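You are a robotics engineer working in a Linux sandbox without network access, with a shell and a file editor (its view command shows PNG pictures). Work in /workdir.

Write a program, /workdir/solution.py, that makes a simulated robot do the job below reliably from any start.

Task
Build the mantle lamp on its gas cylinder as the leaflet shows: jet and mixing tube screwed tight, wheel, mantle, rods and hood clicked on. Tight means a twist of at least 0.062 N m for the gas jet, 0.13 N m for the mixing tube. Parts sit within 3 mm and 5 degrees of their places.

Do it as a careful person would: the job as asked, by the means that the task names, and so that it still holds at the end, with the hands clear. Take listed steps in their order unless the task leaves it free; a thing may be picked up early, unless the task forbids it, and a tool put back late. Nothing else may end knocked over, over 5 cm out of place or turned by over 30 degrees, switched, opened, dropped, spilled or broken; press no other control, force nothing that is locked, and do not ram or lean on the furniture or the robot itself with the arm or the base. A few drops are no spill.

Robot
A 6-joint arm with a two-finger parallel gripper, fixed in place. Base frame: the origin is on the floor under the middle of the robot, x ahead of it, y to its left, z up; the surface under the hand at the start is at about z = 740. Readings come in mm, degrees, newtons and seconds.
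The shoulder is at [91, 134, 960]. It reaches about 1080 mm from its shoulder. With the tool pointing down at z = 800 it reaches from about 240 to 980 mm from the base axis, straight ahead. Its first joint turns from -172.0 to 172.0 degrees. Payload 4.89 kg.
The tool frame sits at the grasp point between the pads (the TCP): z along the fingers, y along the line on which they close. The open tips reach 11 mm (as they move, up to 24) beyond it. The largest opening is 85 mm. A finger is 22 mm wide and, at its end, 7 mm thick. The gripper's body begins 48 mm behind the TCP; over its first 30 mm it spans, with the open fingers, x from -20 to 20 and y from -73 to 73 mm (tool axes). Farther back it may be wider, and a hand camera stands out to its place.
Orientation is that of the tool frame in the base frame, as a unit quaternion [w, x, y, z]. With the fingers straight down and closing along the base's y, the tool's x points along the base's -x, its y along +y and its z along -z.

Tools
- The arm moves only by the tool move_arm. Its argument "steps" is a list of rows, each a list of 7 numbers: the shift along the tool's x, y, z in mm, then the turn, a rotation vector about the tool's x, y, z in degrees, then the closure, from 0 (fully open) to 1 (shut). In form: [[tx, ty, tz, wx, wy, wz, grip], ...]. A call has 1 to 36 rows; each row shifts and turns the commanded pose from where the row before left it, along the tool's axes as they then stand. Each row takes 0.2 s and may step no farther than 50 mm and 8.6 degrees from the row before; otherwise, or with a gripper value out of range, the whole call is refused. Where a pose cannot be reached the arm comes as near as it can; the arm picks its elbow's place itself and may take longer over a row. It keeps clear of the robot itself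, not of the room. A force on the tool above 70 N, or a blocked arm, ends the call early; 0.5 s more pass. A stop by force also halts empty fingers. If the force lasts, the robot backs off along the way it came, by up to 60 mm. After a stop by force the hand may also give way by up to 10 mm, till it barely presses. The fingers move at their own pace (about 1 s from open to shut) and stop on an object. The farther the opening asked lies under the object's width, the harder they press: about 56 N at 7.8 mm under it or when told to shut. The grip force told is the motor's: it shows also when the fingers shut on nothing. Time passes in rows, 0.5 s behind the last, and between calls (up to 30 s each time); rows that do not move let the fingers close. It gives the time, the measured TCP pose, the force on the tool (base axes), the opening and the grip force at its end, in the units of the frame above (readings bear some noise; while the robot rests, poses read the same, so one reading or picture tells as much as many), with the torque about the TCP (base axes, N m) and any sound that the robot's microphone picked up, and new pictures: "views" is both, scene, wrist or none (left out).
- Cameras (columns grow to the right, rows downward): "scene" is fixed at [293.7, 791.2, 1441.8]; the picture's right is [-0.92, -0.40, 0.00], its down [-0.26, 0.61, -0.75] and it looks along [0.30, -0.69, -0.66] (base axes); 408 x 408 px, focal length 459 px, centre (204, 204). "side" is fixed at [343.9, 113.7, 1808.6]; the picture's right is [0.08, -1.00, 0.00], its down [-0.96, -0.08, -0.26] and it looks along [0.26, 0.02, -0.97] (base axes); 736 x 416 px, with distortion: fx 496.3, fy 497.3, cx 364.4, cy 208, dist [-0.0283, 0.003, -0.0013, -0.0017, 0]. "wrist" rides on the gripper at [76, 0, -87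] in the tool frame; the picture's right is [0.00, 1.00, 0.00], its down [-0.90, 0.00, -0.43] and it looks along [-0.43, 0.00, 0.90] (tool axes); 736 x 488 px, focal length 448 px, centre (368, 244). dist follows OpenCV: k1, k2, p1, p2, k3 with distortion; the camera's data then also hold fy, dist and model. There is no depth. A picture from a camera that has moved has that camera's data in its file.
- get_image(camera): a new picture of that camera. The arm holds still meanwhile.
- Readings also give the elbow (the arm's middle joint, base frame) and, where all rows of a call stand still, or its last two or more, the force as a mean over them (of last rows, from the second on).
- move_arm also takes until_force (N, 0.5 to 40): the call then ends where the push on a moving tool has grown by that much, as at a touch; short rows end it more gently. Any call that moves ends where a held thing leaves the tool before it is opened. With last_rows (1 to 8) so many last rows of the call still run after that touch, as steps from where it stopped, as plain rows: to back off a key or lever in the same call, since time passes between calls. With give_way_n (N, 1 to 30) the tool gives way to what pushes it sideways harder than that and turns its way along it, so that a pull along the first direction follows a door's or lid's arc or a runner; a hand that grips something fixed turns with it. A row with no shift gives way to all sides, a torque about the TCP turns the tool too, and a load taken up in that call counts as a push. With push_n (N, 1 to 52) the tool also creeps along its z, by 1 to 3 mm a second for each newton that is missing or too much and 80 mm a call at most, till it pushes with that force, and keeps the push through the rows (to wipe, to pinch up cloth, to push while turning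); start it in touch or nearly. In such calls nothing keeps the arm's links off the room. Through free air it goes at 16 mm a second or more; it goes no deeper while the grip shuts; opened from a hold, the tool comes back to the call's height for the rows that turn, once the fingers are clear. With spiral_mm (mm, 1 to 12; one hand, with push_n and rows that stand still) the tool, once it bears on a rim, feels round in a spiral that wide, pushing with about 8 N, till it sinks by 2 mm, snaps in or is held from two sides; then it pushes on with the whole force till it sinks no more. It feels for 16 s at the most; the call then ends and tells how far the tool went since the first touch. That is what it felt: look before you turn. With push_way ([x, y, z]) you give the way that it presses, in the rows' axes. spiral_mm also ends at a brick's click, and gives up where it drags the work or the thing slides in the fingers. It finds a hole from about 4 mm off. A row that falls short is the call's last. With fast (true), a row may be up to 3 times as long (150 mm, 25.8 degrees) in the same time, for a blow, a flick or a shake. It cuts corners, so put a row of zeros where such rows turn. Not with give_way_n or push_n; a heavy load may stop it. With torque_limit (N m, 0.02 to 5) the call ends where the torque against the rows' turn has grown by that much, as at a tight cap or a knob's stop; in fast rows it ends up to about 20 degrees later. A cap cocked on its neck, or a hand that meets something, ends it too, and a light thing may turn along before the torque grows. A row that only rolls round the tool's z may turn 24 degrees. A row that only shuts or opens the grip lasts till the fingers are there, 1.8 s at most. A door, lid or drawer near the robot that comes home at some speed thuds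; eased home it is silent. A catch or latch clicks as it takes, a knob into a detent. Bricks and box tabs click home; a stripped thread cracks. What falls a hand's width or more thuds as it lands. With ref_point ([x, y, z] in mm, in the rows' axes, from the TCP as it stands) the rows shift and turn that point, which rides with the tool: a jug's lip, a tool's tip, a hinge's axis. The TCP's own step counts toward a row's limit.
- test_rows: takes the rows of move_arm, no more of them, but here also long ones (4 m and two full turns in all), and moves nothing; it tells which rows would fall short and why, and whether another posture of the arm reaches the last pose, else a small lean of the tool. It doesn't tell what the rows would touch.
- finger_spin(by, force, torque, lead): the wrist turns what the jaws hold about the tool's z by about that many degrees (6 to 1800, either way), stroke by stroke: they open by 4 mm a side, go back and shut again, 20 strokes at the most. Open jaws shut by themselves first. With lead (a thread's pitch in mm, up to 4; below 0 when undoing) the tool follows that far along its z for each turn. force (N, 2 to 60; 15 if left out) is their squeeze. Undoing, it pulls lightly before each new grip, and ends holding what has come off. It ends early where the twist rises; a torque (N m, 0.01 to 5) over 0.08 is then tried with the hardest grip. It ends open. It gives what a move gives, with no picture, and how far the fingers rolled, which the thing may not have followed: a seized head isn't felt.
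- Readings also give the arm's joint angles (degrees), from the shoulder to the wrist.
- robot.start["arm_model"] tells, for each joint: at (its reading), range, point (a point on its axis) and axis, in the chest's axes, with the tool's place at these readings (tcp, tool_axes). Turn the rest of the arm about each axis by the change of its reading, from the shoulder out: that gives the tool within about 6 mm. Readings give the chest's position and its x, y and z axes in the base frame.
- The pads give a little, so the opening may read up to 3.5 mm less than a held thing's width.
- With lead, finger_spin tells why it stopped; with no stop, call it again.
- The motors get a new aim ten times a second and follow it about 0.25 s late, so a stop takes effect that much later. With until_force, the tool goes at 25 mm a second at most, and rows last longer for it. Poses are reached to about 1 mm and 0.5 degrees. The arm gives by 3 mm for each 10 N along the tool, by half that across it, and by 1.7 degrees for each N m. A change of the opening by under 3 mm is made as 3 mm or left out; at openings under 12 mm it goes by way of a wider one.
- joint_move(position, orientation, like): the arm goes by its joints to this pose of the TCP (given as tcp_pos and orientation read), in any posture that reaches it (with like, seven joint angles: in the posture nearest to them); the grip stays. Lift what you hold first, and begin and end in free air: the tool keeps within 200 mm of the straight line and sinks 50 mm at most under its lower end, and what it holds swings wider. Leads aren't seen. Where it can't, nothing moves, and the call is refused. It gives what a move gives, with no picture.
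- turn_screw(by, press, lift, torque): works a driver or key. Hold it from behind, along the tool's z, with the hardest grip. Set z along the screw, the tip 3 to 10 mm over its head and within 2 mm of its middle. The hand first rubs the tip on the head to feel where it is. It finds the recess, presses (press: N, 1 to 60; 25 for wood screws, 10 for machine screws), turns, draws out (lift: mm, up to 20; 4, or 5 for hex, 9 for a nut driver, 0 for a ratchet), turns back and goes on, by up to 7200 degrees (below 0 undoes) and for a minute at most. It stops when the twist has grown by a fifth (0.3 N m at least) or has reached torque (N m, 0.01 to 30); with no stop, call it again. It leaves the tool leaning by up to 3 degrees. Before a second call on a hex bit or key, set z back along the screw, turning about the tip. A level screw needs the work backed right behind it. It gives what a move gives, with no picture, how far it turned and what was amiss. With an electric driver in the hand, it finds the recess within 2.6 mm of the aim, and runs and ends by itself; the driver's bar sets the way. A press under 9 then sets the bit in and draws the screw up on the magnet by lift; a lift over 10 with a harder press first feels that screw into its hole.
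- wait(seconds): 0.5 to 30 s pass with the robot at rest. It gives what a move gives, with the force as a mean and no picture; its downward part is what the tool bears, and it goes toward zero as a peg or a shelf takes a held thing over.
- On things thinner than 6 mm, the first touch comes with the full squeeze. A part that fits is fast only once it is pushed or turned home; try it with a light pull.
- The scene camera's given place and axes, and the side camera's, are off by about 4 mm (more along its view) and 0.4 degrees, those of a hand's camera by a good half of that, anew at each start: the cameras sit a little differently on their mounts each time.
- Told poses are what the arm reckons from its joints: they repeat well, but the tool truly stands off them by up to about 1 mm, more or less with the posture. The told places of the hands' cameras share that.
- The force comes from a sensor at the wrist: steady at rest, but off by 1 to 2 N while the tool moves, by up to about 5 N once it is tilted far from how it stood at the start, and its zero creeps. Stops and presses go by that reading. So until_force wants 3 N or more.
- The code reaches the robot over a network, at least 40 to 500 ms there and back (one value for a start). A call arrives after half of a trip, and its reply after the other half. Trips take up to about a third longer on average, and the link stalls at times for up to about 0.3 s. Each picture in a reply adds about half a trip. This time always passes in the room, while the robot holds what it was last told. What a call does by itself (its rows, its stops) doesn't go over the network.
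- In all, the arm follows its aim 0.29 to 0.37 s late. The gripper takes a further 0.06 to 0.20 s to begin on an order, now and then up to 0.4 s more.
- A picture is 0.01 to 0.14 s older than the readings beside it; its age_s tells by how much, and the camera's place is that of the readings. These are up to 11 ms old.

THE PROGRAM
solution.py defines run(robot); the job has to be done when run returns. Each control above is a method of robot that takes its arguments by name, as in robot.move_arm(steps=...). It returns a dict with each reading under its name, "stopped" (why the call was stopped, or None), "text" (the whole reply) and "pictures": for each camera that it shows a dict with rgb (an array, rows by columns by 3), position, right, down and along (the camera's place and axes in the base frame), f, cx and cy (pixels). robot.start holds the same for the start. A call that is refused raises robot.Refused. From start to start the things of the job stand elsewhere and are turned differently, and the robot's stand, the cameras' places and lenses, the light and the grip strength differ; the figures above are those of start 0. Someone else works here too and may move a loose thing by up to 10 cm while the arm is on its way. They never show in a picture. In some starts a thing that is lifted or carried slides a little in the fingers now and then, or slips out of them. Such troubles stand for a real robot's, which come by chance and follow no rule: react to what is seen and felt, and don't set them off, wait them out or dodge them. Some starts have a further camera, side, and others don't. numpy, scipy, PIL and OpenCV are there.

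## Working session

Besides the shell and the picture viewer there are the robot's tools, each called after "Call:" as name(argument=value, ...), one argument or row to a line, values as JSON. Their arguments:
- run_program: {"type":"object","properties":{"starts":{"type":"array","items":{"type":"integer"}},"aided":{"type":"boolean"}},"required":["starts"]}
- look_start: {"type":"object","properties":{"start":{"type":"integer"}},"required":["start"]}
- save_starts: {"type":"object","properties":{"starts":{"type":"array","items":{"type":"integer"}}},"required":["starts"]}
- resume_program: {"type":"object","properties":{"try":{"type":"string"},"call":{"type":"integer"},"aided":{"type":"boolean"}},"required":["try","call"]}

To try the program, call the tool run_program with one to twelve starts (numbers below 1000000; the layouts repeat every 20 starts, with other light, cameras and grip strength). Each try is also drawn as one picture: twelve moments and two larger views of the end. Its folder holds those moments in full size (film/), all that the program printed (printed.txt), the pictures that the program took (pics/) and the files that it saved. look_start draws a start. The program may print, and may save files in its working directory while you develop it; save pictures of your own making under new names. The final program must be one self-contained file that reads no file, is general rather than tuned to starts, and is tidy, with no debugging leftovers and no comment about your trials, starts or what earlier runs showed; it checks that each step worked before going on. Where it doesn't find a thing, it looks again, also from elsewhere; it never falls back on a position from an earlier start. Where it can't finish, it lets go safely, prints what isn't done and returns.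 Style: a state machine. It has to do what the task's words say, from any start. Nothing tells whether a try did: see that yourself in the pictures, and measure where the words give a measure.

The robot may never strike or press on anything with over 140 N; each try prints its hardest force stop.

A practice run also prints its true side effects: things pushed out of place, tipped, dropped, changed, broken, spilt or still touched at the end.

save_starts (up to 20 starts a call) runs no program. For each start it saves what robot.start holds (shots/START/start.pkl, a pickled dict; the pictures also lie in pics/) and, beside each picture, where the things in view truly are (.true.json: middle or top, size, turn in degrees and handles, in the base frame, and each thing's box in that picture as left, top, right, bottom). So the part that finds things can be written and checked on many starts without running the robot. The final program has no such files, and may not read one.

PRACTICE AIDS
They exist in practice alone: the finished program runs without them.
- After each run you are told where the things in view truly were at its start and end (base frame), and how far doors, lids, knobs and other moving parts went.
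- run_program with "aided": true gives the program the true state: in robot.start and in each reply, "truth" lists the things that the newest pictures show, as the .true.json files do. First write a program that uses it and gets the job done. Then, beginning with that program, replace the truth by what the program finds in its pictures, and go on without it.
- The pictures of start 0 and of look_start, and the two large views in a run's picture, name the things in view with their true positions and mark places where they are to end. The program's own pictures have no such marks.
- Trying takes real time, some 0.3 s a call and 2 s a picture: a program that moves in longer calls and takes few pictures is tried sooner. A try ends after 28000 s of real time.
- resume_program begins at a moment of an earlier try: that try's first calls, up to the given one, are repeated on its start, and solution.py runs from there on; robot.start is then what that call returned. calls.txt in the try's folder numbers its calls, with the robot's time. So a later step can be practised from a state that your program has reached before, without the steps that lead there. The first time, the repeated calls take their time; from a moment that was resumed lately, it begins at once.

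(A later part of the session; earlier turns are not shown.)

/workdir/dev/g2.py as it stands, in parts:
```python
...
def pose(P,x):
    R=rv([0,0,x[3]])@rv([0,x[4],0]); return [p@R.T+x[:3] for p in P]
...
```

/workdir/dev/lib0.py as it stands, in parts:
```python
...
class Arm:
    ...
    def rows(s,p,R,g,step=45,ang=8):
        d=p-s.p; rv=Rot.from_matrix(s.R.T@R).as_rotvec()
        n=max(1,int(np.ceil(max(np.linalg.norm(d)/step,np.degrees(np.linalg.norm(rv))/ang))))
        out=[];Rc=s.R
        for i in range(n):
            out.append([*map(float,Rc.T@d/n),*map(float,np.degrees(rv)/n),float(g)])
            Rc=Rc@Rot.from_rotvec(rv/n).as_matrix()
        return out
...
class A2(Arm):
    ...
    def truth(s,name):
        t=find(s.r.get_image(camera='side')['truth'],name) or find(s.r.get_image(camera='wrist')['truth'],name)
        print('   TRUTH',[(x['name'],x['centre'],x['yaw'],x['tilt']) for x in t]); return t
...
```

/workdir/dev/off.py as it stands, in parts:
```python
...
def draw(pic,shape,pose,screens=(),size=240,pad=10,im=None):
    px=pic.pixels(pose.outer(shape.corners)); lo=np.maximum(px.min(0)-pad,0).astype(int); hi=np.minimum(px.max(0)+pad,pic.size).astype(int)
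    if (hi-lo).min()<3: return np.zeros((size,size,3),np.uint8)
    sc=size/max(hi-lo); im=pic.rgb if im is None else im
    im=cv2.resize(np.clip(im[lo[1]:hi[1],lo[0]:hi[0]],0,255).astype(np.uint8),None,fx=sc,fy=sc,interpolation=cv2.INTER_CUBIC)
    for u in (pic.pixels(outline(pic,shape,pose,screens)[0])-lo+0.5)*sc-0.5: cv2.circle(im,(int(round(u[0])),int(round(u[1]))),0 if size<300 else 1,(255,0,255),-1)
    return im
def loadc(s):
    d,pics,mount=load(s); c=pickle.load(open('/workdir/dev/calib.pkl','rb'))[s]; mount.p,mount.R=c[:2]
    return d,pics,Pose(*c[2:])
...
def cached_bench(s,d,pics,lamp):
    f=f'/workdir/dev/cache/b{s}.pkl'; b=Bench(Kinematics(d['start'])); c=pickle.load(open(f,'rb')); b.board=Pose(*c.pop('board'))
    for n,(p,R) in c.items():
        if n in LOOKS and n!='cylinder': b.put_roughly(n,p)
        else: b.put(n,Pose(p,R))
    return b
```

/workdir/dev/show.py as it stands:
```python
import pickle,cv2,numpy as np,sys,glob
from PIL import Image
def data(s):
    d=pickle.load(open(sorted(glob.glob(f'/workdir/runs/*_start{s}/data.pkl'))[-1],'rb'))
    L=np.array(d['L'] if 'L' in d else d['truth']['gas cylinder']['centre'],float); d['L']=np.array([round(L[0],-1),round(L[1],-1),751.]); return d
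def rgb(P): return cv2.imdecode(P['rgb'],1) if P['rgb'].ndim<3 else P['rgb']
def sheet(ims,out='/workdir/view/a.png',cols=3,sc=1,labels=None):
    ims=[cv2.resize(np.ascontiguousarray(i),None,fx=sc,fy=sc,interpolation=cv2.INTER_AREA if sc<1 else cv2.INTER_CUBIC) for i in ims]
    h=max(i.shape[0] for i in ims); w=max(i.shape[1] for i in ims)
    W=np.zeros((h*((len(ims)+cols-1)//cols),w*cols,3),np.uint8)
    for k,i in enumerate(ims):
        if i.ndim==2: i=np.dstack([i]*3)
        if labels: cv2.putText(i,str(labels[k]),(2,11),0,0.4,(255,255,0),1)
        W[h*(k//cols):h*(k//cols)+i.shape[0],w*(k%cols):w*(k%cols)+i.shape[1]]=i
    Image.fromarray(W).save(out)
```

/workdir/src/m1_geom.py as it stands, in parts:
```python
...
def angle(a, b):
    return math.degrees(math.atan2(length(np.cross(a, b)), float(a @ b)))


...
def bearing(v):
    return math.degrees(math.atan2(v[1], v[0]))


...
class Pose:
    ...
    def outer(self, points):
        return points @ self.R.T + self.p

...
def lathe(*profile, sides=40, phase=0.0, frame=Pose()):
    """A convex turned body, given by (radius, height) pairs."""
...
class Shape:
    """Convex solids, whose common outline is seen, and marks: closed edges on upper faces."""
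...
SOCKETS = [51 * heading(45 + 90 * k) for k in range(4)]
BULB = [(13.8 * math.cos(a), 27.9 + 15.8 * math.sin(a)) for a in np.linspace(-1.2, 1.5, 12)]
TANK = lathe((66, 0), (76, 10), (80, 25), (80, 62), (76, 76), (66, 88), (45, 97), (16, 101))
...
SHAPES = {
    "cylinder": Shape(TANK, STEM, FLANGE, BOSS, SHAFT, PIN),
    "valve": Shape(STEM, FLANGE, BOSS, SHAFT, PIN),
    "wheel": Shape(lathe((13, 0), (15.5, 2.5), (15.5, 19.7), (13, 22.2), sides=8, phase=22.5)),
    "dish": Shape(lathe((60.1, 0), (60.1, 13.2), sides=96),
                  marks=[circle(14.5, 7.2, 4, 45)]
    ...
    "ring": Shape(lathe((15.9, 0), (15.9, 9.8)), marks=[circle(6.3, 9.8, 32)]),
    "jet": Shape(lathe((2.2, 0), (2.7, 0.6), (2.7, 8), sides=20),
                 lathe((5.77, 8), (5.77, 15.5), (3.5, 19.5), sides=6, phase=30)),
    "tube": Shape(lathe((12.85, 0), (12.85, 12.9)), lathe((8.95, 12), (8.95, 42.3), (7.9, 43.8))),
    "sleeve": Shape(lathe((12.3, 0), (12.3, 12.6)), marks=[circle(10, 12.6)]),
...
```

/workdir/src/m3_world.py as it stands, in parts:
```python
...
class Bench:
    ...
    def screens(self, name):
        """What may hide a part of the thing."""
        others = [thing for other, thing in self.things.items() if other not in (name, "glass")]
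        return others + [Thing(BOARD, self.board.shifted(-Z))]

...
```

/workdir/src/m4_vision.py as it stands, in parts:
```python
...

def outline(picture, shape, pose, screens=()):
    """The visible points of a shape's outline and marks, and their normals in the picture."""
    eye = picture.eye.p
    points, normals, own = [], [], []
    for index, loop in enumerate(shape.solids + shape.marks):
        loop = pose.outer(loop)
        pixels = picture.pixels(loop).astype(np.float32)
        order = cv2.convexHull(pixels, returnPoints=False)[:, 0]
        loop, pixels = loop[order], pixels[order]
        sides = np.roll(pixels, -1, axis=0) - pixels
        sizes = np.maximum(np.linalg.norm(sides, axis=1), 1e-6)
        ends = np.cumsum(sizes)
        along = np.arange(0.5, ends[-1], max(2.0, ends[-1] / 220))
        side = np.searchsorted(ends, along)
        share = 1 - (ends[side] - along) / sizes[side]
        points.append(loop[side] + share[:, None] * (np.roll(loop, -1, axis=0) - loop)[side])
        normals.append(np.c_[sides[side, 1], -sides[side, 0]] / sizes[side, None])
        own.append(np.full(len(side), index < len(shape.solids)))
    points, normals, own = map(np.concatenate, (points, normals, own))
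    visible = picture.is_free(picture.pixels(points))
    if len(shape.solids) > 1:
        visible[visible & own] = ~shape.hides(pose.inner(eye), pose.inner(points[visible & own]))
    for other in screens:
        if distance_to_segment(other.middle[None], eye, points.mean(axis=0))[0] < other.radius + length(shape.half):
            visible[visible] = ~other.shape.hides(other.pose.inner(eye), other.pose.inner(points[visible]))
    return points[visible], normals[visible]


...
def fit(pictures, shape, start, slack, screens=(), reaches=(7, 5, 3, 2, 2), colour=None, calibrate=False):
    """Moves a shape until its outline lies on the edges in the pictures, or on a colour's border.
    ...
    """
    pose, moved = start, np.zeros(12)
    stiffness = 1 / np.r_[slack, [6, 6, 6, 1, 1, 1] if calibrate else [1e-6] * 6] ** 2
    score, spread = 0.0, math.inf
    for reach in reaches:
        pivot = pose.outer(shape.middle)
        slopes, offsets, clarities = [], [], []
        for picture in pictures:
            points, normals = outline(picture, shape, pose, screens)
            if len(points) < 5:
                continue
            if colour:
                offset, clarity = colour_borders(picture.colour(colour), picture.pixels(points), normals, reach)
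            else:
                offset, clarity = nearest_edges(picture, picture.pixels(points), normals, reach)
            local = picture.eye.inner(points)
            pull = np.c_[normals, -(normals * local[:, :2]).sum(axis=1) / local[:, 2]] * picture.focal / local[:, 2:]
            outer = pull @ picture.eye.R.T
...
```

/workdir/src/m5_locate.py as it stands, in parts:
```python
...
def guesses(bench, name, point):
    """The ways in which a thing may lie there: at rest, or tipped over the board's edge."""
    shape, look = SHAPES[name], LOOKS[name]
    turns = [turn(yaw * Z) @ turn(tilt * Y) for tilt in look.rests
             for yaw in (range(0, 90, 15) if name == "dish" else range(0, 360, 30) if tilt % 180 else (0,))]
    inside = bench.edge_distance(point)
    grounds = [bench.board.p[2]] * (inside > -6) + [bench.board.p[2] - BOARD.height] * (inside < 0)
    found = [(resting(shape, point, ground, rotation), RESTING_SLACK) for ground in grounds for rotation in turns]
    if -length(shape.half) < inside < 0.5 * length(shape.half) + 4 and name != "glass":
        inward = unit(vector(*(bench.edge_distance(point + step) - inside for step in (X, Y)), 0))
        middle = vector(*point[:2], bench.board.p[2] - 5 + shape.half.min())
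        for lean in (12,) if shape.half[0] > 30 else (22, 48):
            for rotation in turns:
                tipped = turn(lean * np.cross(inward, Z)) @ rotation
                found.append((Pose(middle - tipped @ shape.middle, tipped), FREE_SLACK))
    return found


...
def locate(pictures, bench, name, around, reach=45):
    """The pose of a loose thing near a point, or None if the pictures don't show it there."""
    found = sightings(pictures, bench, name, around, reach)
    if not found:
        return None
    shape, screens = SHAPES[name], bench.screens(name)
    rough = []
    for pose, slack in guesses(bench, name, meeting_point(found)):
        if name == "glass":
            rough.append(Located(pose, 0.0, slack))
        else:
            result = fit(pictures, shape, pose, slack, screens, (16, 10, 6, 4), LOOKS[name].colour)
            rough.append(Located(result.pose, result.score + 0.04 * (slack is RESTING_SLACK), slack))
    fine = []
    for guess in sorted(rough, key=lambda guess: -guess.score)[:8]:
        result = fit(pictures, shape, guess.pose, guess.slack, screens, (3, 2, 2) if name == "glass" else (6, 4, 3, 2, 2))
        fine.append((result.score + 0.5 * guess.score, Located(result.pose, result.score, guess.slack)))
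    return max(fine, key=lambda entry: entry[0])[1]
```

```bash
cd /workdir/dev && cat > v5.py <<'EOF'
from off import *
import sys
names=sys.argv[1].split(',') if len(sys.argv)>1 else ['wheel','dish','ring','jet','tube','sleeve','mantle','glass','hood']
ss=list(map(int,sys.argv[2].split(','))) if len(sys.argv)>2 else range(20)
ims={n:[] for n in names}; rows={n:[] for n in names}
for s in ss:
    d,pics,lamp=loadc(s); b=cached_bench(s,d,pics,lamp); off=lamp.p-d['L']
    for n in names:
        ps=[pics[n+str(k)] for k in (0,1) if n+str(k) in pics]
        if not ps: rows[n].append(f'{s} no pics'); continue
        tr=[p.truth[n] for p in ps if n in p.truth]
        if not tr: rows[n].append(f'{s} no truth'); continue
        tr=tr[-1]; c=np.array(tr['centre']); t=time.time()
        r=locate(ps,b,n,c+(6,-5,0)); t=time.time()-t
        if r is None: rows[n].append(f'{s} NONE'); continue
        m=r.pose.outer(SHAPES[n].middle)
        rows[n].append(f"{s:2d} sc {r.score:.2f} err {m-c-off*(1,1,0)} tilt {angle(r.pose.axis,Z):.1f} (true {tr['tilt']}) yaw {bearing(r.pose.axis if angle(r.pose.axis,Z)>3 else r.pose.R[:,0]):.1f} ({tr['yaw']}) {'free' if r.slack is FREE_SLACK else ''} {t:.1f}s")
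        ims[n].append(draw(ps[0],SHAPES[n],r.pose,b.screens(n),size=200)); cv2.putText(ims[n][-1],str(s),(2,12),0,0.45,(255,255,0),1)
for n in names:
    print(n); print('\n'.join(rows[n])); sheet(ims[n],f'../view/l_{n}.png',cols=7)
EOF
time python3 v5.py wheel,dish,ring,jet
```

```text
wheel
 0 sc 0.93 err [-0.11 -0.04 -0.22] tilt 90.0 (true 90) yaw -0.3 (-90.0)  0.2s
 1 sc 0.96 err [0.14 0.18 0.84] tilt 90.0 (true 90) yaw -179.7 (-90.0)  0.2s
 2 sc 0.96 err [0.02 0.18 0.17] tilt 90.0 (true 90) yaw -0.0 (-90.0)  0.2s
 3 sc 0.91 err [-0.03 -0.11 -0.11] tilt 90.0 (true 90) yaw 0.5 (-90.0)  0.2s
 4 sc 0.92 err [0.29 0.35 0.64] tilt 90.0 (true 90) yaw 0.6 (-90.0)  0.2s
 5 sc 0.96 err [ 0.08 -0.02 -0.35] tilt 90.0 (true 90) yaw -0.3 (-90.0)  0.2s
 6 sc 0.96 err [0.13 0.03 0.59] tilt 90.0 (true 90) yaw -0.0 (-90.0)  0.2s
 7 sc 0.95 err [0.   0.09 0.01] tilt 90.0 (true 90) yaw -179.6 (-90.0)  0.2s
 8 sc 0.87 err [-0.07 -0.05  1.13] tilt 90.0 (true 90) yaw 0.1 (-90.0)  0.3s
 9 sc 0.95 err [-0.34  0.03 -0.3 ] tilt 90.0 (true 90) yaw -179.5 (-90.0)  0.2s
10 sc 0.95 err [-0.1   0.11 -0.25] tilt 90.0 (true 90) yaw 0.0 (-90.0)  0.3s
11 sc 0.99 err [-0.11  0.06  0.37] tilt 90.0 (true 90) yaw 0.2 (-90.0)  0.2s
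12 sc 0.90 err [-0.29  0.05  0.67] tilt 90.0 (true 90) yaw 0.0 (-90.0)  0.2s
13 sc 0.95 err [ 0.05 -0.07  0.47] tilt 90.0 (true 90) yaw -179.8 (-90.0)  0.2s
14 sc 0.85 err [ 0.01  0.26 -0.13] tilt 90.0 (true 90) yaw -0.6 (-90.0)  0.2s
15 sc 0.92 err [-0.53 -0.93  0.72] tilt 90.0 (true 90) yaw 177.4 (-92.0)  0.2s
16 sc 0.97 err [-0.04 -0.1   0.02] tilt 90.0 (true 90) yaw -179.9 (-90.0)  0.2s
17 sc 0.92 err [ 0.14 -0.21  1.03] tilt 90.0 (true 90) yaw -179.6 (-90.0)  0.2s
18 sc 0.97 err [ 0.22 -0.1   1.1 ] tilt 90.0 (true 90) yaw 0.4 (-90.0)  0.2s
19 sc 0.96 err [ 0.   -0.09  0.49] tilt 90.0 (true 90) yaw 0.1 (-90.0)  0.2s
dish
 0 sc 0.47 err [-0.54 -0.09 -0.81] tilt 0.0 (true 0) yaw -3.7 (-82.0)  0.4s
1 no pics
 2 sc 0.79 err [ 0.23  0.19 -0.53] tilt 0.0 (true 0) yaw 45.0 (135.0)  0.5s
 3 sc 0.37 err [ 0.34 -0.08 -0.64] tilt 0.0 (true 0) yaw 66.4 (-102.0)  0.6s
 4 sc 0.42 err [ 0.4   0.33 -0.55] tilt 0.0 (true 0) yaw -10.2 (158.0)  0.4s
 5 sc 0.80 err [-0.11 -0.02 -1.11] tilt 0.0 (true 0) yaw 58.1 (58.0)  0.6s
6 no pics
 7 sc 0.80 err [ 0.01  0.3  -0.54] tilt 0.0 (true 0) yaw 54.0 (144.0)  0.5s
 8 sc 0.42 err [ 0.15 -0.22  0.35] tilt 0.0 (true 0) yaw -15.5 (176.0)  0.4s
 9 sc 0.78 err [ 0.03 -0.06 -1.3 ] tilt 0.0 (true 0) yaw 12.4 (-77.0)  0.5s
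10 sc 0.81 err [-0.16 -0.16 -1.1 ] tilt 0.0 (true 0) yaw -1.3 (179.0)  0.4s
11 sc 0.80 err [ 0.01  0.31 -1.11] tilt 0.0 (true 0) yaw -3.9 (-4.0)  0.5s
12 sc 0.41 err [ 0.01 -0.28  0.13] tilt 0.0 (true 0) yaw 4.5 (-74.0)  0.4s
13 sc 0.80 err [ 0.04 -0.09 -0.44] tilt 0.0 (true 0) yaw 26.3 (116.0)  0.6s
14 sc 0.80 err [-0.04 -0.15 -0.76] tilt 0.0 (true 0) yaw 66.6 (-113.0)  0.6s
15 sc 0.77 err [ 0.09 -0.26 -0.61] tilt 0.0 (true 0) yaw 67.6 (-112.0)  0.6s
16 sc 0.80 err [ 0.39 -0.07 -0.72] tilt 0.0 (true 0) yaw 5.8 (-84.0)  0.5s
17 sc 0.77 err [-0.13 -0.06  0.07] tilt 0.0 (true 0) yaw 18.6 (19.0)  0.4s
18 sc 0.80 err [0.27 0.09 0.39] tilt 0.0 (true 0) yaw 12.0 (102.0)  0.5s
19 sc 0.80 err [-0.31 -0.07 -0.26] tilt 0.0 (true 0) yaw -2.9 (87.0)  0.6s
ring
 0 sc 0.92 err [-0.19 -0.02 -0.25] tilt 0.0 (true 0) yaw 1.4 (46.0)  0.4s
 1 sc 0.94 err [-0.29  0.03  0.36] tilt 0.0 (true 0) yaw -0.1 (-16.0)  0.4s
 2 sc 0.94 err [-0.01  0.15 -0.06] tilt 0.0 (true 0) yaw 4.8 (-90.0)  0.3s
 3 sc 0.90 err [-0.3  -0.01 -0.12] tilt 0.0 (true 0) yaw 2.0 (-90.0)  0.3s
 4 sc 0.90 err [ 0.24  0.43 -0.1 ] tilt 0.0 (true 0) yaw -0.9 (61.0)  0.3s
 5 sc 0.92 err [-0.05  0.09 -0.92] tilt 0.0 (true 0) yaw -5.0 (-34.0)  0.4s
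 6 sc 0.95 err [ 0.15 -0.01  0.13] tilt 0.0 (true 0) yaw 1.3 (23.0)  0.3s
 7 sc 0.92 err [ 0.05 -0.24 -0.14] tilt 0.0 (true 0) yaw 1.2 (173.0)  0.3s
 8 sc 0.85 err [ 0.01 -0.01  1.09] tilt 0.0 (true 0) yaw 7.3 (133.0)  0.3s
 9 sc 0.93 err [-0.12  0.14 -0.5 ] tilt 0.0 (true 0) yaw -7.4 (-90.0)  0.3s
10 sc 0.93 err [-0.37  0.1  -0.55] tilt 0.0 (true 0) yaw 2.0 (-90.0)  0.3s
11 sc 0.91 err [ 0.03 -0.11 -0.34] tilt 0.0 (true 0) yaw -2.8 (8.0)  0.3s
12 sc 0.86 err [-0.21  0.11  0.51] tilt 0.0 (true 0) yaw -4.3 (-90.0)  0.3s
13 sc 0.94 err [0.08 0.   0.13] tilt 0.0 (true 0) yaw -1.4 (151.0)  0.3s
14 sc 0.94 err [-0.27  0.07  0.09] tilt 0.0 (true 0) yaw 4.4 (-90.0)  0.3s
15 sc 0.92 err [-0.29 -0.13  0.48] tilt 0.0 (true 0) yaw -0.1 (-90.0)  0.3s
16 sc 0.85 err [-0.1   0.13  0.09] tilt 0.0 (true 0) yaw -1.0 (-149.0)  0.4s
17 sc 0.95 err [ 0.19 -0.06  0.48] tilt 0.0 (true 0) yaw -1.1 (-115.0)  0.4s
18 sc 0.92 err [ 0.4  -0.07  0.73] tilt 0.0 (true 0) yaw -3.0 (-131.0)  0.2s
19 sc 0.93 err [ 0.01 -0.18  0.13] tilt 0.0 (true 0) yaw 6.2 (25.0)  0.4s
jet
 0 sc 0.60 err [-0.11  0.02 -0.04] tilt 90.0 (true 90) yaw -5.0 (81.0)  0.2s
 1 sc 0.64 err [-0.07  0.9   0.67] tilt 90.0 (true 90) yaw 161.4 (-105.0)  0.2s
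 2 sc 0.76 err [0.45 0.42 0.14] tilt 87.5 (true 90) yaw -52.3 (40.0) free 0.4s
 3 sc 0.68 err [-0.89 -0.13  0.03] tilt 85.3 (true 90) yaw 48.5 (138.0) free 0.4s
 4 sc 0.62 err [-0.12  0.1  -0.01] tilt 90.0 (true 90) yaw -91.8 (0.0)  0.2s
 5 sc 0.78 err [-0.01 -0.62  0.03] tilt 89.9 (true 90) yaw 133.6 (-136.0) free 0.4s
 6 sc 0.72 err [0.35 0.19 0.12] tilt 36.1 (true 37) yaw -12.5 (86.0) free 0.4s
 7 sc 0.63 err [-0.3   0.04 -0.24] tilt 90.0 (true 90) yaw 24.2 (112.0)  0.2s
 8 sc 0.62 err [ 0.16 -0.12  1.56] tilt 90.0 (true 90) yaw -157.6 (-69.0)  0.2s
 9 sc 0.73 err [-0.31  0.   -0.26] tilt 88.9 (true 90) yaw 25.3 (115.0) free 0.4s
10 sc 0.76 err [-0.62  0.73 -0.53] tilt 131.2 (true 133) yaw 148.9 (-120.0) free 0.4s
11 sc 0.62 err [-0.11 -0.21  0.05] tilt 90.0 (true 90) yaw -121.0 (-35.0)  0.2s
12 sc 0.64 err [-0.35 -0.45  0.06] tilt 90.0 (true 90) yaw -32.1 (62.0)  0.2s
13 sc 0.59 err [ 0.68 -0.83  0.19] tilt 90.0 (true 90) yaw -140.5 (-52.0)  0.2s
14 sc 0.86 err [-0.77 -0.03  0.02] tilt 89.3 (true 90) yaw 46.3 (136.0) free 0.4s
15 sc 0.72 err [ 0.29 -0.01  0.5 ] tilt 88.5 (true 90) yaw -120.7 (150.0) free 0.4s
16 sc 0.57 err [ 0.09 -0.84  0.31] tilt 90.0 (true 90) yaw 176.8 (-97.0)  0.2s
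17 sc 0.60 err [ 0.24 -0.46  1.01] tilt 90.0 (true 90) yaw -159.5 (-71.0)  0.2s
18 sc 0.66 err [-0.05 -0.85  1.03] tilt 90.0 (true 90) yaw 37.4 (131.0)  0.2s
19 sc 0.60 err [-0.05  0.19  0.41] tilt 90.0 (true 90) yaw -158.3 (-67.0)  0.2s
real	0m36.099s
user	0m35.678s
sys	0m0.508s
```

```bash
cd /workdir/dev && time python3 v5.py tube,sleeve,mantle,glass,hood
```

```text
tube
 0 sc 0.88 err [ 0.13 -0.98 -0.8 ] tilt 98.3 (true 98) yaw -105.3 (-161.0)  0.4s
 1 sc 0.91 err [-0.14  0.09  1.02] tilt 0.0 (true 0) yaw -5.5 (-90.0)  0.4s
 2 sc 0.84 err [-0.74 -0.63 -0.1 ] tilt 98.3 (true 98) yaw -125.3 (-62.0)  0.4s
 3 sc 0.84 err [-0.06 -0.07  0.2 ] tilt 0.0 (true 0) yaw -9.5 (-90.0)  0.4s
 4 sc 0.87 err [ 0.6  -0.08 -0.87] tilt 98.3 (true 98) yaw 37.2 (21.0)  0.4s
 5 sc 0.95 err [ 0.69  0.39 -0.87] tilt 98.3 (true 98) yaw 8.5 (-63.0)  0.4s
 6 sc 0.81 err [ 0.51 -0.29 -0.24] tilt 98.3 (true 98) yaw -122.7 (-63.0)  0.4s
 7 sc 0.89 err [-0.23 -0.46 -0.74] tilt 98.3 (true 98) yaw 158.9 (88.0)  0.4s
 8 sc 0.83 err [0.41 0.48 0.37] tilt 98.3 (true 98) yaw 5.5 (2.0)  0.4s
 9 sc 0.86 err [-0.68 -0.01 -0.86] tilt 98.3 (true 98) yaw -141.9 (-72.0)  0.3s
10 sc 0.93 err [-0.51 -0.11 -0.81] tilt 98.3 (true 98) yaw 14.7 (-64.0)  0.3s
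11 sc 0.89 err [ 0.54 -0.52 -0.65] tilt 98.3 (true 98) yaw 106.0 (32.0)  0.4s
12 sc 0.68 err [-0.1  -1.1  -0.42] tilt 98.3 (true 98) yaw -129.5 (-69.0)  0.4s
13 sc 0.87 err [ 0.2  -0.28 -0.16] tilt 98.3 (true 98) yaw -134.2 (-72.0)  0.4s
14 sc 0.90 err [-0.2   0.58 -0.35] tilt 98.3 (true 98) yaw 176.6 (139.0)  0.4s
15 sc 0.80 err [ 0.55 -0.79  0.05] tilt 98.3 (true 98) yaw 32.9 (-10.0)  0.3s
16 sc 0.74 err [-0.44  0.54 -0.22] tilt 98.3 (true 98) yaw 62.8 (-2.0)  0.3s
17 sc 0.85 err [ 0.79 -0.65  0.03] tilt 98.3 (true 98) yaw -16.8 (-16.0)  0.4s
18 sc 0.87 err [ 0.21 -0.51  0.4 ] tilt 98.3 (true 98) yaw 175.7 (-115.0)  0.3s
19 sc 0.92 err [ 0.26 -0.16  0.39] tilt 0.0 (true 0) yaw -0.3 (-90.0)  0.3s
sleeve
 0 sc 0.85 err [0.19 0.19 0.13] tilt 0.0 (true 0) yaw 1.9 (-18.0)  0.2s
 1 sc 0.92 err [-0.38  0.08  1.69] tilt 0.0 (true 0) yaw 0.5 (68.0)  0.2s
 2 sc 0.86 err [ 0.15 -0.65  0.23] tilt 34.1 (true 34) yaw 179.0 (106.0) free 0.4s
 3 sc 0.77 err [-0.29  0.03  0.28] tilt 0.0 (true 0) yaw -2.5 (172.0)  0.3s
 4 sc 0.88 err [0.21 0.08 0.15] tilt 0.0 (true 0) yaw 1.2 (59.0)  0.2s
 5 sc 0.84 err [-0.26 -0.14  0.03] tilt 0.0 (true 0) yaw 20.4 (-37.0)  0.2s
 6 sc 0.91 err [ 0.25 -0.19  0.56] tilt 0.0 (true 0) yaw -4.0 (148.0)  0.2s
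 7 sc 0.74 err [-0.15 -0.15  0.22] tilt 0.0 (true 0) yaw 9.3 (111.0)  0.2s
 8 sc 0.86 err [-0.29  0.18  1.63] tilt 0.0 (true 0) yaw -3.8 (135.0)  0.2s
 9 sc 0.76 err [-0.34  0.29  0.16] tilt 1.5 (true 0) yaw 10.5 (32.0) free 0.4s
10 sc 0.83 err [-0.38  0.24  0.06] tilt 0.0 (true 0) yaw 3.6 (-104.0)  0.4s
11 sc 0.92 err [-0.02 -0.19  0.57] tilt 0.0 (true 0) yaw -0.8 (34.0)  0.2s
12 sc 0.86 err [-0.25 -0.1   1.02] tilt 0.0 (true 0) yaw 3.8 (-83.0)  0.2s
13 sc 0.91 err [ 0.15 -0.24  0.42] tilt 0.0 (true 0) yaw -2.5 (14.0)  0.3s
14 sc 0.89 err [-0.1   0.28  0.2 ] tilt 0.0 (true 0) yaw -1.7 (98.0)  0.2s
15 sc 0.84 err [-0.01 -0.32  0.78] tilt 0.0 (true 0) yaw -2.5 (163.0)  0.3s
16 sc 0.91 err [-0.13  0.13  0.71] tilt 0.0 (true 0) yaw -1.5 (-118.0)  0.2s
17 sc 0.86 err [ 0.03 -0.13  0.96] tilt 0.0 (true 0) yaw -1.7 (6.0)  0.3s
18 sc 0.85 err [-0.43 -0.12  0.94] tilt 42.2 (true 43) yaw -179.1 (-21.0) free 0.4s
19 sc 0.82 err [ 0.18 -0.26  0.68] tilt 1.0 (true 0) yaw 8.1 (-14.0) free 0.4s
mantle
 0 sc 0.93 err [ 1.03 -0.34 -0.33] tilt 86.7 (true 87) yaw 5.6 (109.0)  0.4s
 1 sc 0.82 err [-0.74  0.23  0.06] tilt 86.7 (true 87) yaw -149.2 (-50.0)  0.3s
 2 sc 0.90 err [-0.02 -0.15 -0.47] tilt 86.7 (true 87) yaw -16.0 (-113.0)  0.4s
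 3 sc 0.67 err [-0.02 -0.43 -0.51] tilt 86.7 (true 87) yaw -105.1 (173.0)  0.4s
 4 sc 0.86 err [ 0.46  0.04 -0.48] tilt 86.7 (true 87) yaw 24.2 (-78.0)  0.4s
 5 sc 0.93 err [-0.25 -0.65 -0.75] tilt 86.7 (true 87) yaw 23.0 (-77.0)  0.3s
 6 sc 0.88 err [-0.08  0.21 -0.13] tilt 86.7 (true 87) yaw 93.9 (-166.0)  0.3s
 7 sc 0.88 err [ 0.7  -0.24 -0.35] tilt 86.7 (true 87) yaw -49.5 (48.0)  0.3s
 8 sc 0.78 err [-0.49 -0.1   0.24] tilt 86.7 (true 87) yaw -132.2 (-33.0)  0.3s
 9 sc 0.69 err [ 0.14 -0.14 -0.85] tilt 86.7 (true 87) yaw 100.7 (-4.0)  0.3s
10 sc 0.76 err [-1.22  0.67 -0.32] tilt 86.7 (true 87) yaw 155.1 (-104.0)  0.6s
11 sc 0.82 err [ 0.25 -0.6   0.03] tilt 86.7 (true 87) yaw -85.6 (15.0)  0.3s
12 sc 0.87 err [-0.17 -0.5   0.44] tilt 117.4 (true 118) yaw -60.3 (-135.0) free 0.6s
13 sc 0.88 err [ 0.06 -0.69  0.14] tilt 86.7 (true 87) yaw -94.4 (165.0)  0.4s
14 sc 0.88 err [ 0.23 -0.07 -0.02] tilt 86.7 (true 87) yaw -17.6 (-118.0)  0.4s
15 sc 0.85 err [ 0.02 -0.27  0.46] tilt 86.7 (true 87) yaw 71.7 (172.0)  0.3s
16 sc 0.76 err [-0.72  1.06  0.77] tilt 86.7 (true 87) yaw 117.7 (-142.0)  0.3s
17 sc 0.76 err [ 0.37 -0.69  0.75] tilt 85.2 (true 87) yaw 19.9 (-81.0) free 0.6s
18 sc 0.86 err [-0.18 -0.25  0.92] tilt 86.7 (true 87) yaw 178.6 (-94.0)  0.3s
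19 sc 0.88 err [-0.34 -0.78 -0.07] tilt 86.7 (true 87) yaw -123.8 (68.0)  0.3s
glass
 0 sc 0.85 err [ 0.45  0.   -0.71] tilt 0.0 (true 0) yaw 0.8 (158.0)  0.1s
 1 sc 0.94 err [-0.06  0.1   0.12] tilt 0.0 (true 0) yaw 1.2 (-179.0)  0.1s
 2 sc 0.81 err [ 0.12  0.21 -0.33] tilt 0.0 (true 0) yaw 0.0 (-34.0)  0.1s
 3 sc 0.72 err [-0.16  0.14 -0.48] tilt 0.0 (true 0) yaw 1.4 (-56.0)  0.1s
 4 sc 0.89 err [-0.21 -0.17 -0.2 ] tilt 0.0 (true 0) yaw 0.9 (80.0)  0.1s
 5 sc 0.82 err [-0.19  0.17 -0.83] tilt 0.0 (true 0) yaw 1.0 (-129.0)  0.1s
 6 sc 0.84 err [ 0.36 -0.25 -0.08] tilt 0.0 (true 0) yaw -1.4 (-91.0)  0.1s
 7 sc 0.86 err [ 0.2  -0.   -0.36] tilt 0.0 (true 0) yaw 1.5 (-90.0)  0.1s
 8 sc 0.83 err [-0.13  0.01  0.47] tilt 0.0 (true 0) yaw -0.3 (61.0)  0.1s
 9 sc 0.88 err [-0.06  0.05 -0.77] tilt 0.0 (true 0) yaw 1.0 (0.0)  0.1s
10 sc 0.88 err [-0.24  0.33 -0.68] tilt 0.0 (true 0) yaw 0.5 (-1.0)  0.1s
11 sc 0.85 err [ 0.22  0.02 -0.6 ] tilt 0.0 (true 0) yaw -1.0 (-161.0)  0.1s
12 sc 0.85 err [-0.2   0.13  0.37] tilt 0.0 (true 0) yaw -0.3 (145.0)  0.1s
13 sc 0.90 err [ 0.16 -0.16 -0.08] tilt 0.0 (true 0) yaw 1.0 (-90.0)  0.1s
14 sc 0.84 err [-0.2   0.22 -0.52] tilt 0.0 (true 0) yaw 0.0 (-90.0)  0.1s
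15 sc 0.82 err [ 0.23 -0.01 -0.07] tilt 0.0 (true 0) yaw -0.6 (-70.0)  0.1s
16 sc 0.80 err [ 0.1   0.22 -0.22] tilt 0.0 (true 0) yaw 0.2 (-100.0)  0.1s
17 sc 0.84 err [ 0.15 -0.1   0.13] tilt 0.0 (true 0) yaw -0.4 (141.0)  0.1s
18 sc 0.95 err [0.28 0.03 0.41] tilt 0.0 (true 0) yaw -0.7 (-108.0)  0.1s
19 sc 0.84 err [ 0.   -0.04  0.1 ] tilt 0.0 (true 0) yaw 0.3 (-90.0)  0.1s
hood
 0 sc 1.00 err [ 1.13  0.39 -0.64] tilt 12.4 (true 13) yaw -91.0 (90.0) free 0.1s
 1 sc 0.98 err [0.14 0.38 0.2 ] tilt 0.0 (true 0) yaw -5.3 (-90.0)  0.1s
 2 sc 0.99 err [0.24 0.21 0.16] tilt 15.7 (true 16) yaw -91.2 (-157.0) free 0.2s
 3 sc 0.94 err [ 0.19  0.29 -0.43] tilt 0.3 (true 0) yaw -4.1 (132.0) free 0.1s
 4 sc 0.99 err [-0.23 -0.66 -0.57] tilt 0.3 (true 0) yaw -4.8 (0.0) free 0.1s
 5 sc 1.00 err [ 0.14  0.31 -0.86] tilt 0.0 (true 0) yaw -1.9 (-174.0)  0.1s
 6 sc 0.99 err [ 0.29 -0.13  0.04] tilt 0.2 (true 0) yaw -2.0 (-102.0) free 0.1s
 7 sc 0.99 err [ 0.15  0.44 -0.45] tilt 0.0 (true 0) yaw -4.1 (-104.0)  0.1s
 8 sc 0.80 err [-0.32 -0.3   0.52] tilt 13.2 (true 13) yaw -91.0 (-170.0) free 0.1s
 9 sc 0.89 err [ 0.1  -0.08 -0.94] tilt 0.3 (true 0) yaw -5.1 (95.0) free 0.1s
10 sc 0.97 err [-0.32  0.45 -0.8 ] tilt 0.0 (true 0) yaw 1.1 (82.0)  0.1s
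11 sc 0.99 err [ 0.16 -0.18 -0.77] tilt 0.2 (true 0) yaw -1.7 (-61.0) free 0.1s
12 sc 0.96 err [0.09 0.23 0.05] tilt 14.9 (true 15) yaw -90.7 (-176.0) free 0.2s
13 sc 0.99 err [ 0.37 -0.53  0.01] tilt 0.0 (true 0) yaw -3.3 (165.0)  0.1s
14 sc 0.99 err [-0.09  0.12 -0.64] tilt 0.0 (true 0) yaw -4.7 (-128.0)  0.1s
15 sc 0.93 err [ 0.1  -0.07  0.24] tilt 0.0 (true 0) yaw -2.4 (-136.0)  0.1s
16 sc 0.88 err [ 0.16  0.4  -0.13] tilt 0.4 (true 0) yaw -8.3 (-103.0) free 0.1s
17 sc 0.95 err [ 0.12 -0.15  0.12] tilt 0.0 (true 0) yaw -0.5 (177.0)  0.1s
18 sc 0.99 err [ 0.29 -0.32  0.95] tilt 0.0 (true 0) yaw -4.9 (14.0)  0.1s
19 sc 0.99 err [ 0.52 -0.33 -0.16] tilt 0.2 (true 0) yaw -2.9 (98.0) free 0.1s
real	0m34.953s
user	0m36.471s
sys	0m0.395s
```

```bash
cd /workdir/dev && cat > v6.py <<'EOF'
from off import *
ims=[]
for s in (0,7,12,16,5,14):
    d,pics,lamp=loadc(s); b=cached_bench(s,d,pics,lamp)
    ps=[pics['jet'+str(k)] for k in (0,1)]; c=np.array(ps[0].truth['jet']['centre'])
    r=locate(ps,b,'jet',c)
    for p in ps: ims.append(draw(p,SHAPES['jet'],r.pose,b.screens('jet'),size=330,pad=8))
sheet(ims,cols=4)
EOF
python3 v6.py
```

```text
(no output)
```

View /workdir/view/a.png

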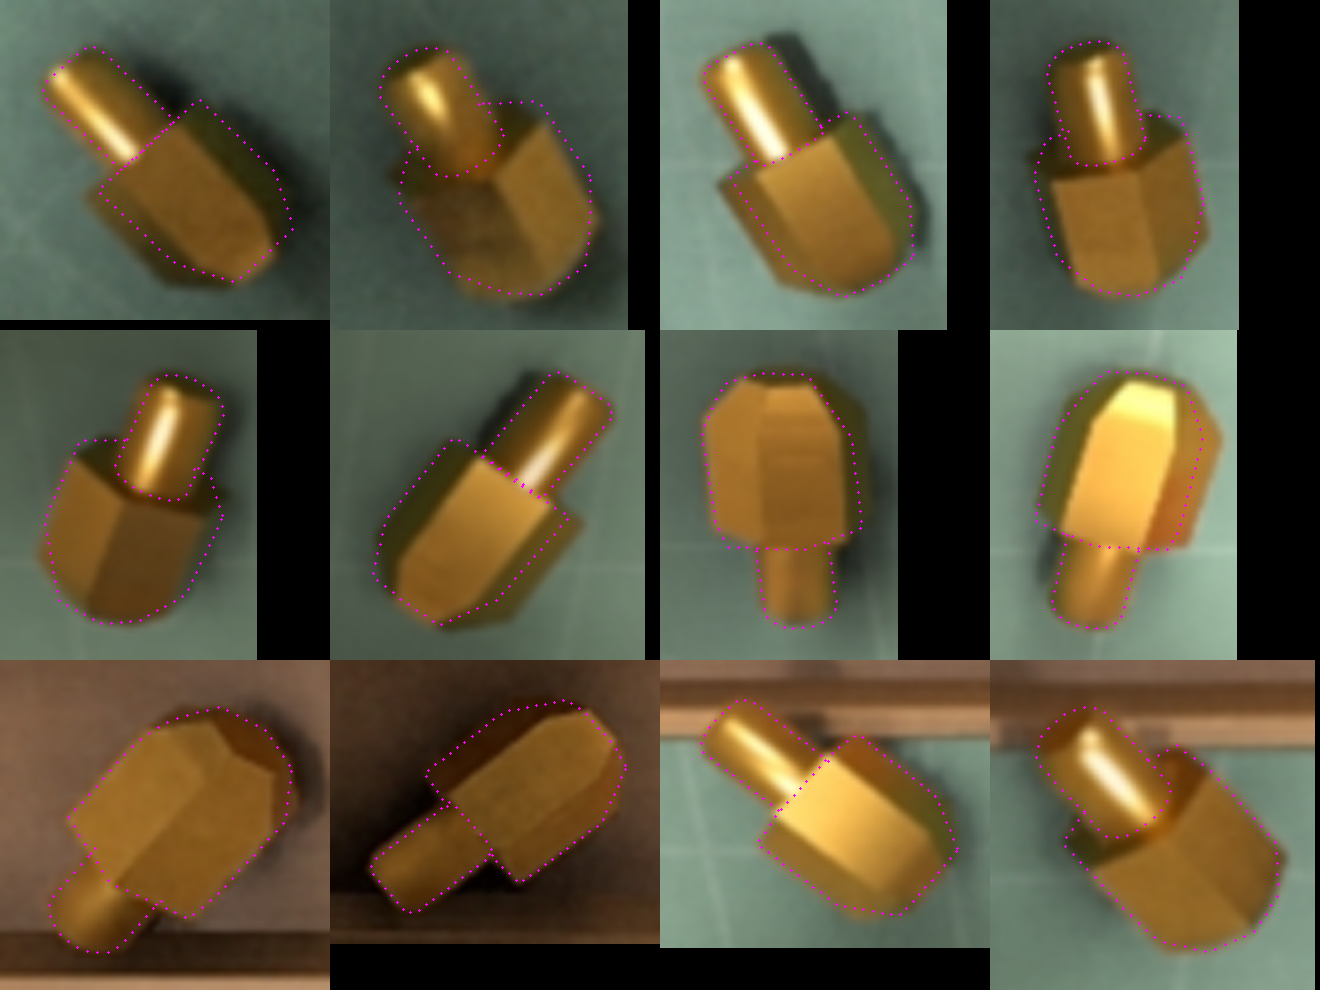

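```bash
cd /workdir/dev && python3 - <<'EOF'
import re
p='/workdir/src/m4_vision.py'; s=open(p).read()
s=s.replace('''def outline(picture, shape, pose, screens=()):''','''def outline(picture, shape, pose, screens=(), marks=True):''')
s=s.replace("enumerate(shape.solids + shape.marks):","enumerate(shape.solids + shape.marks * marks):")
s=s.replace("outline(picture, shape, pose, screens)\n","outline(picture, shape, pose, screens, marks=not colour)\n")
open(p,'w').write(s)
EOF
cat > v7.py <<'EOF'
from off import *
from scipy.optimize import minimize
import sys
n=sys.argv[1]
MK={'jet':(lambda a:Shape(lathe((a[0]-a[1],0),(a[0],a[1]),(a[0],a[2]),sides=20),lathe((a[3],a[2]),(a[3],a[4]),(a[5],a[6]),sides=6,phase=30)),[2.7,.6,8,6.6,15.5,3.8,19.5]),
 'tube':(lambda a:Shape(lathe((a[0],0),(a[0],a[1])),lathe((a[2],12),(a[2],a[3]),(a[4],a[5]))),[12.85,12.9,8.95,42.3,7.9,43.8]),
 'mantle':(lambda a:Shape(lathe((a[0],0),(a[0],a[1])),lathe(*[(a[2]*math.cos(t),a[3]+a[4]*math.sin(t)) for t in np.linspace(-1.2,1.5,12)],sides=32)),[12.45,13.2,13.8,27.9,15.8])}
mk,a0=MK[n]; D=[]
for s in range(0,20):
    d,pics,lamp=loadc(s); b=cached_bench(s,d,pics,lamp)
    ps=[pics[n+str(k)] for k in (0,1,2) if n+str(k) in pics]; c=np.array(ps[0].truth[n]['centre'])
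    r=locate(ps[:2],b,n,c); D.append([ps,r.pose,b.screens(n)])
    for p in ps: p.colours.clear(); p.__dict__.pop('tones',None)
def sc(a,upd=False):
    sh=mk(a); t=0
    for e in D:
        f=fit(e[0],sh,e[1],(3,3,3,10,10,10),e[2],(4,3,2,2)); t+=f.score
        if upd: e[1]=f.pose
    return t/len(D)
a=np.array(a0,float); best=sc(a,True); print(best)
for st in (.4,.2,.1):
  for rep in range(2):
    for i in range(len(a)):
        for sg in (1,-1):
            b=a.copy(); b[i]+=sg*st; v=sc(b)
            if v>best: a,best=b,v; break
    best=sc(a,True)
  print(a,best)
EOF
(time python3 v7.py jet) 2>&1 | tail -8 & (python3 v7.py tube; python3 v7.py mantle) > t.txt; wait; cat t.txt
```

```text
0.6571906272177378
[ 2.7  0.6  8.   5.8 16.3  3.8 19.5] 0.8001192192469111
[ 2.9  1.   7.8  5.8 16.7  3.4 19.5] 0.8369463549445063
[ 2.8  0.9  7.8  5.9 16.7  3.4 19.5] 0.8478224804230301

real	0m30.653s
user	0m29.958s
sys	0m0.575s
0.8611490470425895
[12.85 13.3   8.95 42.7   7.9  43.8 ] 0.8662151063903935
[12.85 13.3   8.95 42.5   7.9  43.8 ] 0.8681690067803636
[12.85 13.3   8.95 42.5   8.   43.8 ] 0.8629987788844087
0.8471287812686621
[12.45 13.2  13.8  27.9  15.8 ] 0.8468632747923481
[12.45 13.2  13.8  27.7  16.  ] 0.8635552318141835
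[12.35 13.1  13.8  27.6  16.1 ] 0.8691098902737547
```

```bash
cd /workdir/dev && python3 - <<'EOF'
p='/workdir/src/m1_geom.py'; s=open(p).read()
s=s.replace('''lathe((2.2, 0), (2.7, 0.6), (2.7, 8), sides=20),
                 lathe((5.77, 8), (5.77, 15.5), (3.5, 19.5), sides=6, phase=30)),''','''lathe((1.9, 0), (2.8, 0.9), (2.8, 7.8), sides=20),
                 lathe((5.85, 7.8), (5.85, 16.7), (3.4, 19.5), sides=6, phase=30)),''')
s=s.replace("lathe((12.85, 0), (12.85, 12.9)), lathe((8.95, 12), (8.95, 42.3), (7.9, 43.8))","lathe((12.85, 0), (12.85, 13.2)), lathe((8.95, 12), (8.95, 42.5), (7.9, 43.8))")
s=s.replace("27.9 + 15.8 * math.sin(a)","27.7 + 16 * math.sin(a)")
open(p,'w').write(s)
EOF
cat > v6.py <<'EOF'
from off import *
ims=[]
for s in (0,7,12,16,5,14):
    d,pics,lamp=loadc(s); b=cached_bench(s,d,pics,lamp)
    ps=[pics['jet'+str(k)] for k in (0,1)]; c=np.array(ps[0].truth['jet']['centre'])
    r=locate(ps,b,'jet',c); f=fit(ps,SHAPES['jet'],r.pose,(3,3,3,30,30,30),(),(4,4,3,3,2,2,2))
    print(s,r.score,f.score,r.pose.R[2],f.pose.R[2],f.pose.p-r.pose.p)
    for p in ps: ims.append(draw(p,SHAPES['jet'],f.pose,b.screens('jet'),size=330,pad=8))
sheet(ims,cols=4)
EOF
python3 v6.py
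```

```text
0 0.6330013086095696 0.7904034119576778 [-1. -0. -0.] [-0.94 -0.33  0.01] [-0.12  0.04  0.33]
7 0.7137204658489765 0.9050807157396697 [-1. -0.  0.] [-0.86 -0.51 -0.01] [-0.06  0.03  0.16]
12 0.6842489116678666 0.8249799730082762 [-1.  0.  0.] [-0.81  0.59 -0.02] [-0.21 -0.13  0.45]
16 0.5982503116374991 0.8452755812993747 [-1. -0. -0.] [-0.84 -0.55 -0.01] [-0.16 -0.05  0.16]
5 0.8901154625459122 0.8882838307525764 [-0.87 -0.5  -0.01] [-0.87 -0.5  -0.01] [ 0.01  0.   -0.01]
14 0.9481882803371896 0.9431861153668065 [-0.87 -0.5   0.  ] [-0.86 -0.5   0.  ] [-0.01 -0.01  0.03]
```

```bash
cd /workdir/dev && sed -i 's/(3.4, 19.5), sides=6, phase=30))/(3.4, 19.5), sides=6))/' ../src/m1_geom.py && sed -i 's/range(0, 90, 15) if name == "dish"/range(0, 90, 10) if name == "dish"/; s/key=lambda guess: -guess.score)\[:8\]/key=lambda guess: -guess.score)[:10]/' ../src/m5_locate.py && python3 v5.py dish,jet
```

```text
dish
 0 sc 0.78 err [-0.57 -0.05 -0.86] tilt 0.0 (true 0) yaw 7.7 (-82.0)  0.5s
1 no pics
 2 sc 0.80 err [ 0.23  0.19 -0.52] tilt 0.0 (true 0) yaw 45.2 (135.0)  0.6s
 3 sc 0.63 err [ 0.26 -0.07 -0.68] tilt 0.0 (true 0) yaw -12.0 (-102.0)  0.6s
 4 sc 0.79 err [ 0.37  0.31 -0.6 ] tilt 0.0 (true 0) yaw 68.3 (158.0)  0.6s
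 5 sc 0.80 err [-0.1  -0.02 -1.13] tilt 0.0 (true 0) yaw 58.1 (58.0)  0.8s
6 no pics
 7 sc 0.80 err [ 0.01  0.3  -0.55] tilt 0.0 (true 0) yaw 54.0 (144.0)  0.6s
 8 sc 0.74 err [ 0.09 -0.25  0.26] tilt 0.0 (true 0) yaw 85.9 (176.0)  0.5s
 9 sc 0.78 err [ 0.03 -0.06 -1.29] tilt 0.0 (true 0) yaw 12.4 (-77.0)  0.6s
10 sc 0.81 err [-0.16 -0.16 -1.1 ] tilt 0.0 (true 0) yaw -1.2 (179.0)  0.5s
11 sc 0.80 err [ 0.01  0.31 -1.11] tilt 0.0 (true 0) yaw -3.9 (-4.0)  0.6s
12 sc 0.79 err [-0.07 -0.19  0.11] tilt 0.0 (true 0) yaw 15.9 (-74.0)  0.5s
13 sc 0.80 err [ 0.04 -0.09 -0.43] tilt 0.0 (true 0) yaw 26.4 (116.0)  0.7s
14 sc 0.80 err [-0.04 -0.15 -0.76] tilt 0.0 (true 0) yaw 66.6 (-113.0)  0.7s
15 sc 0.77 err [ 0.09 -0.26 -0.59] tilt 0.0 (true 0) yaw 67.6 (-112.0)  0.7s
16 sc 0.80 err [ 0.39 -0.07 -0.72] tilt 0.0 (true 0) yaw 5.8 (-84.0)  0.6s
17 sc 0.57 err [-0.09 -0.04  0.08] tilt 0.0 (true 0) yaw 63.6 (19.0)  0.6s
18 sc 0.80 err [0.28 0.09 0.37] tilt 0.0 (true 0) yaw 12.0 (102.0)  0.7s
19 sc 0.80 err [-0.3  -0.07 -0.27] tilt 0.0 (true 0) yaw -2.9 (87.0)  0.7s
jet
 0 sc 0.83 err [-0.16 -0.32  0.35] tilt 90.0 (true 90) yaw -8.4 (81.0)  0.3s
 1 sc 0.87 err [-0.15  0.36  0.55] tilt 90.0 (true 90) yaw 165.7 (-105.0)  0.2s
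 2 sc 0.85 err [0.47 0.45 0.1 ] tilt 90.0 (true 90) yaw -50.2 (40.0)  0.5s
 3 sc 0.74 err [-0.84 -0.14 -0.21] tilt 86.8 (true 90) yaw 48.8 (138.0) free 0.4s
 4 sc 0.86 err [ 0.02 -0.02  0.2 ] tilt 90.0 (true 90) yaw -90.5 (0.0)  0.3s
 5 sc 0.89 err [-0.04 -0.6  -0.04] tilt 90.0 (true 90) yaw 133.9 (-136.0)  0.4s
 6 sc 0.86 err [0.35 0.2  0.08] tilt 37.5 (true 37) yaw -11.9 (86.0) free 0.5s
 7 sc 0.91 err [-0.26 -0.25 -0.08] tilt 90.0 (true 90) yaw 22.2 (112.0)  0.3s
 8 sc 0.93 err [0.12 0.11 1.14] tilt 90.0 (true 90) yaw -159.3 (-69.0)  0.2s
 9 sc 0.87 err [-0.25 -0.06 -0.44] tilt 90.0 (true 90) yaw 24.7 (115.0)  0.4s
10 sc 0.85 err [-0.64  0.73 -0.53] tilt 132.5 (true 133) yaw 148.7 (-120.0) free 0.4s
11 sc 0.88 err [-0.54  0.13  0.07] tilt 90.0 (true 90) yaw -125.2 (-35.0)  0.3s
12 sc 0.80 err [-0.23 -0.19  0.54] tilt 90.0 (true 90) yaw -28.7 (62.0)  0.3s
13 sc 0.95 err [ 0.66 -0.65 -0.05] tilt 90.0 (true 90) yaw -141.9 (-52.0)  0.2s
14 sc 0.94 err [-0.71 -0.02 -0.07] tilt 90.0 (true 90) yaw 46.0 (136.0)  0.4s
15 sc 0.80 err [ 0.19 -0.01  0.64] tilt 90.0 (true 90) yaw -120.1 (150.0)  0.5s
16 sc 0.85 err [-0.1  -0.4   0.28] tilt 90.0 (true 90) yaw 173.5 (-97.0)  0.3s
17 sc 0.91 err [ 0.25 -0.22  0.46] tilt 90.0 (true 90) yaw -161.3 (-71.0)  0.3s
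18 sc 0.96 err [-0.13 -0.49  0.66] tilt 90.0 (true 90) yaw 40.5 (131.0)  0.3s
19 sc 0.91 err [ 0.12  0.08 -0.14] tilt 90.0 (true 90) yaw -156.7 (-67.0)  0.3s
```

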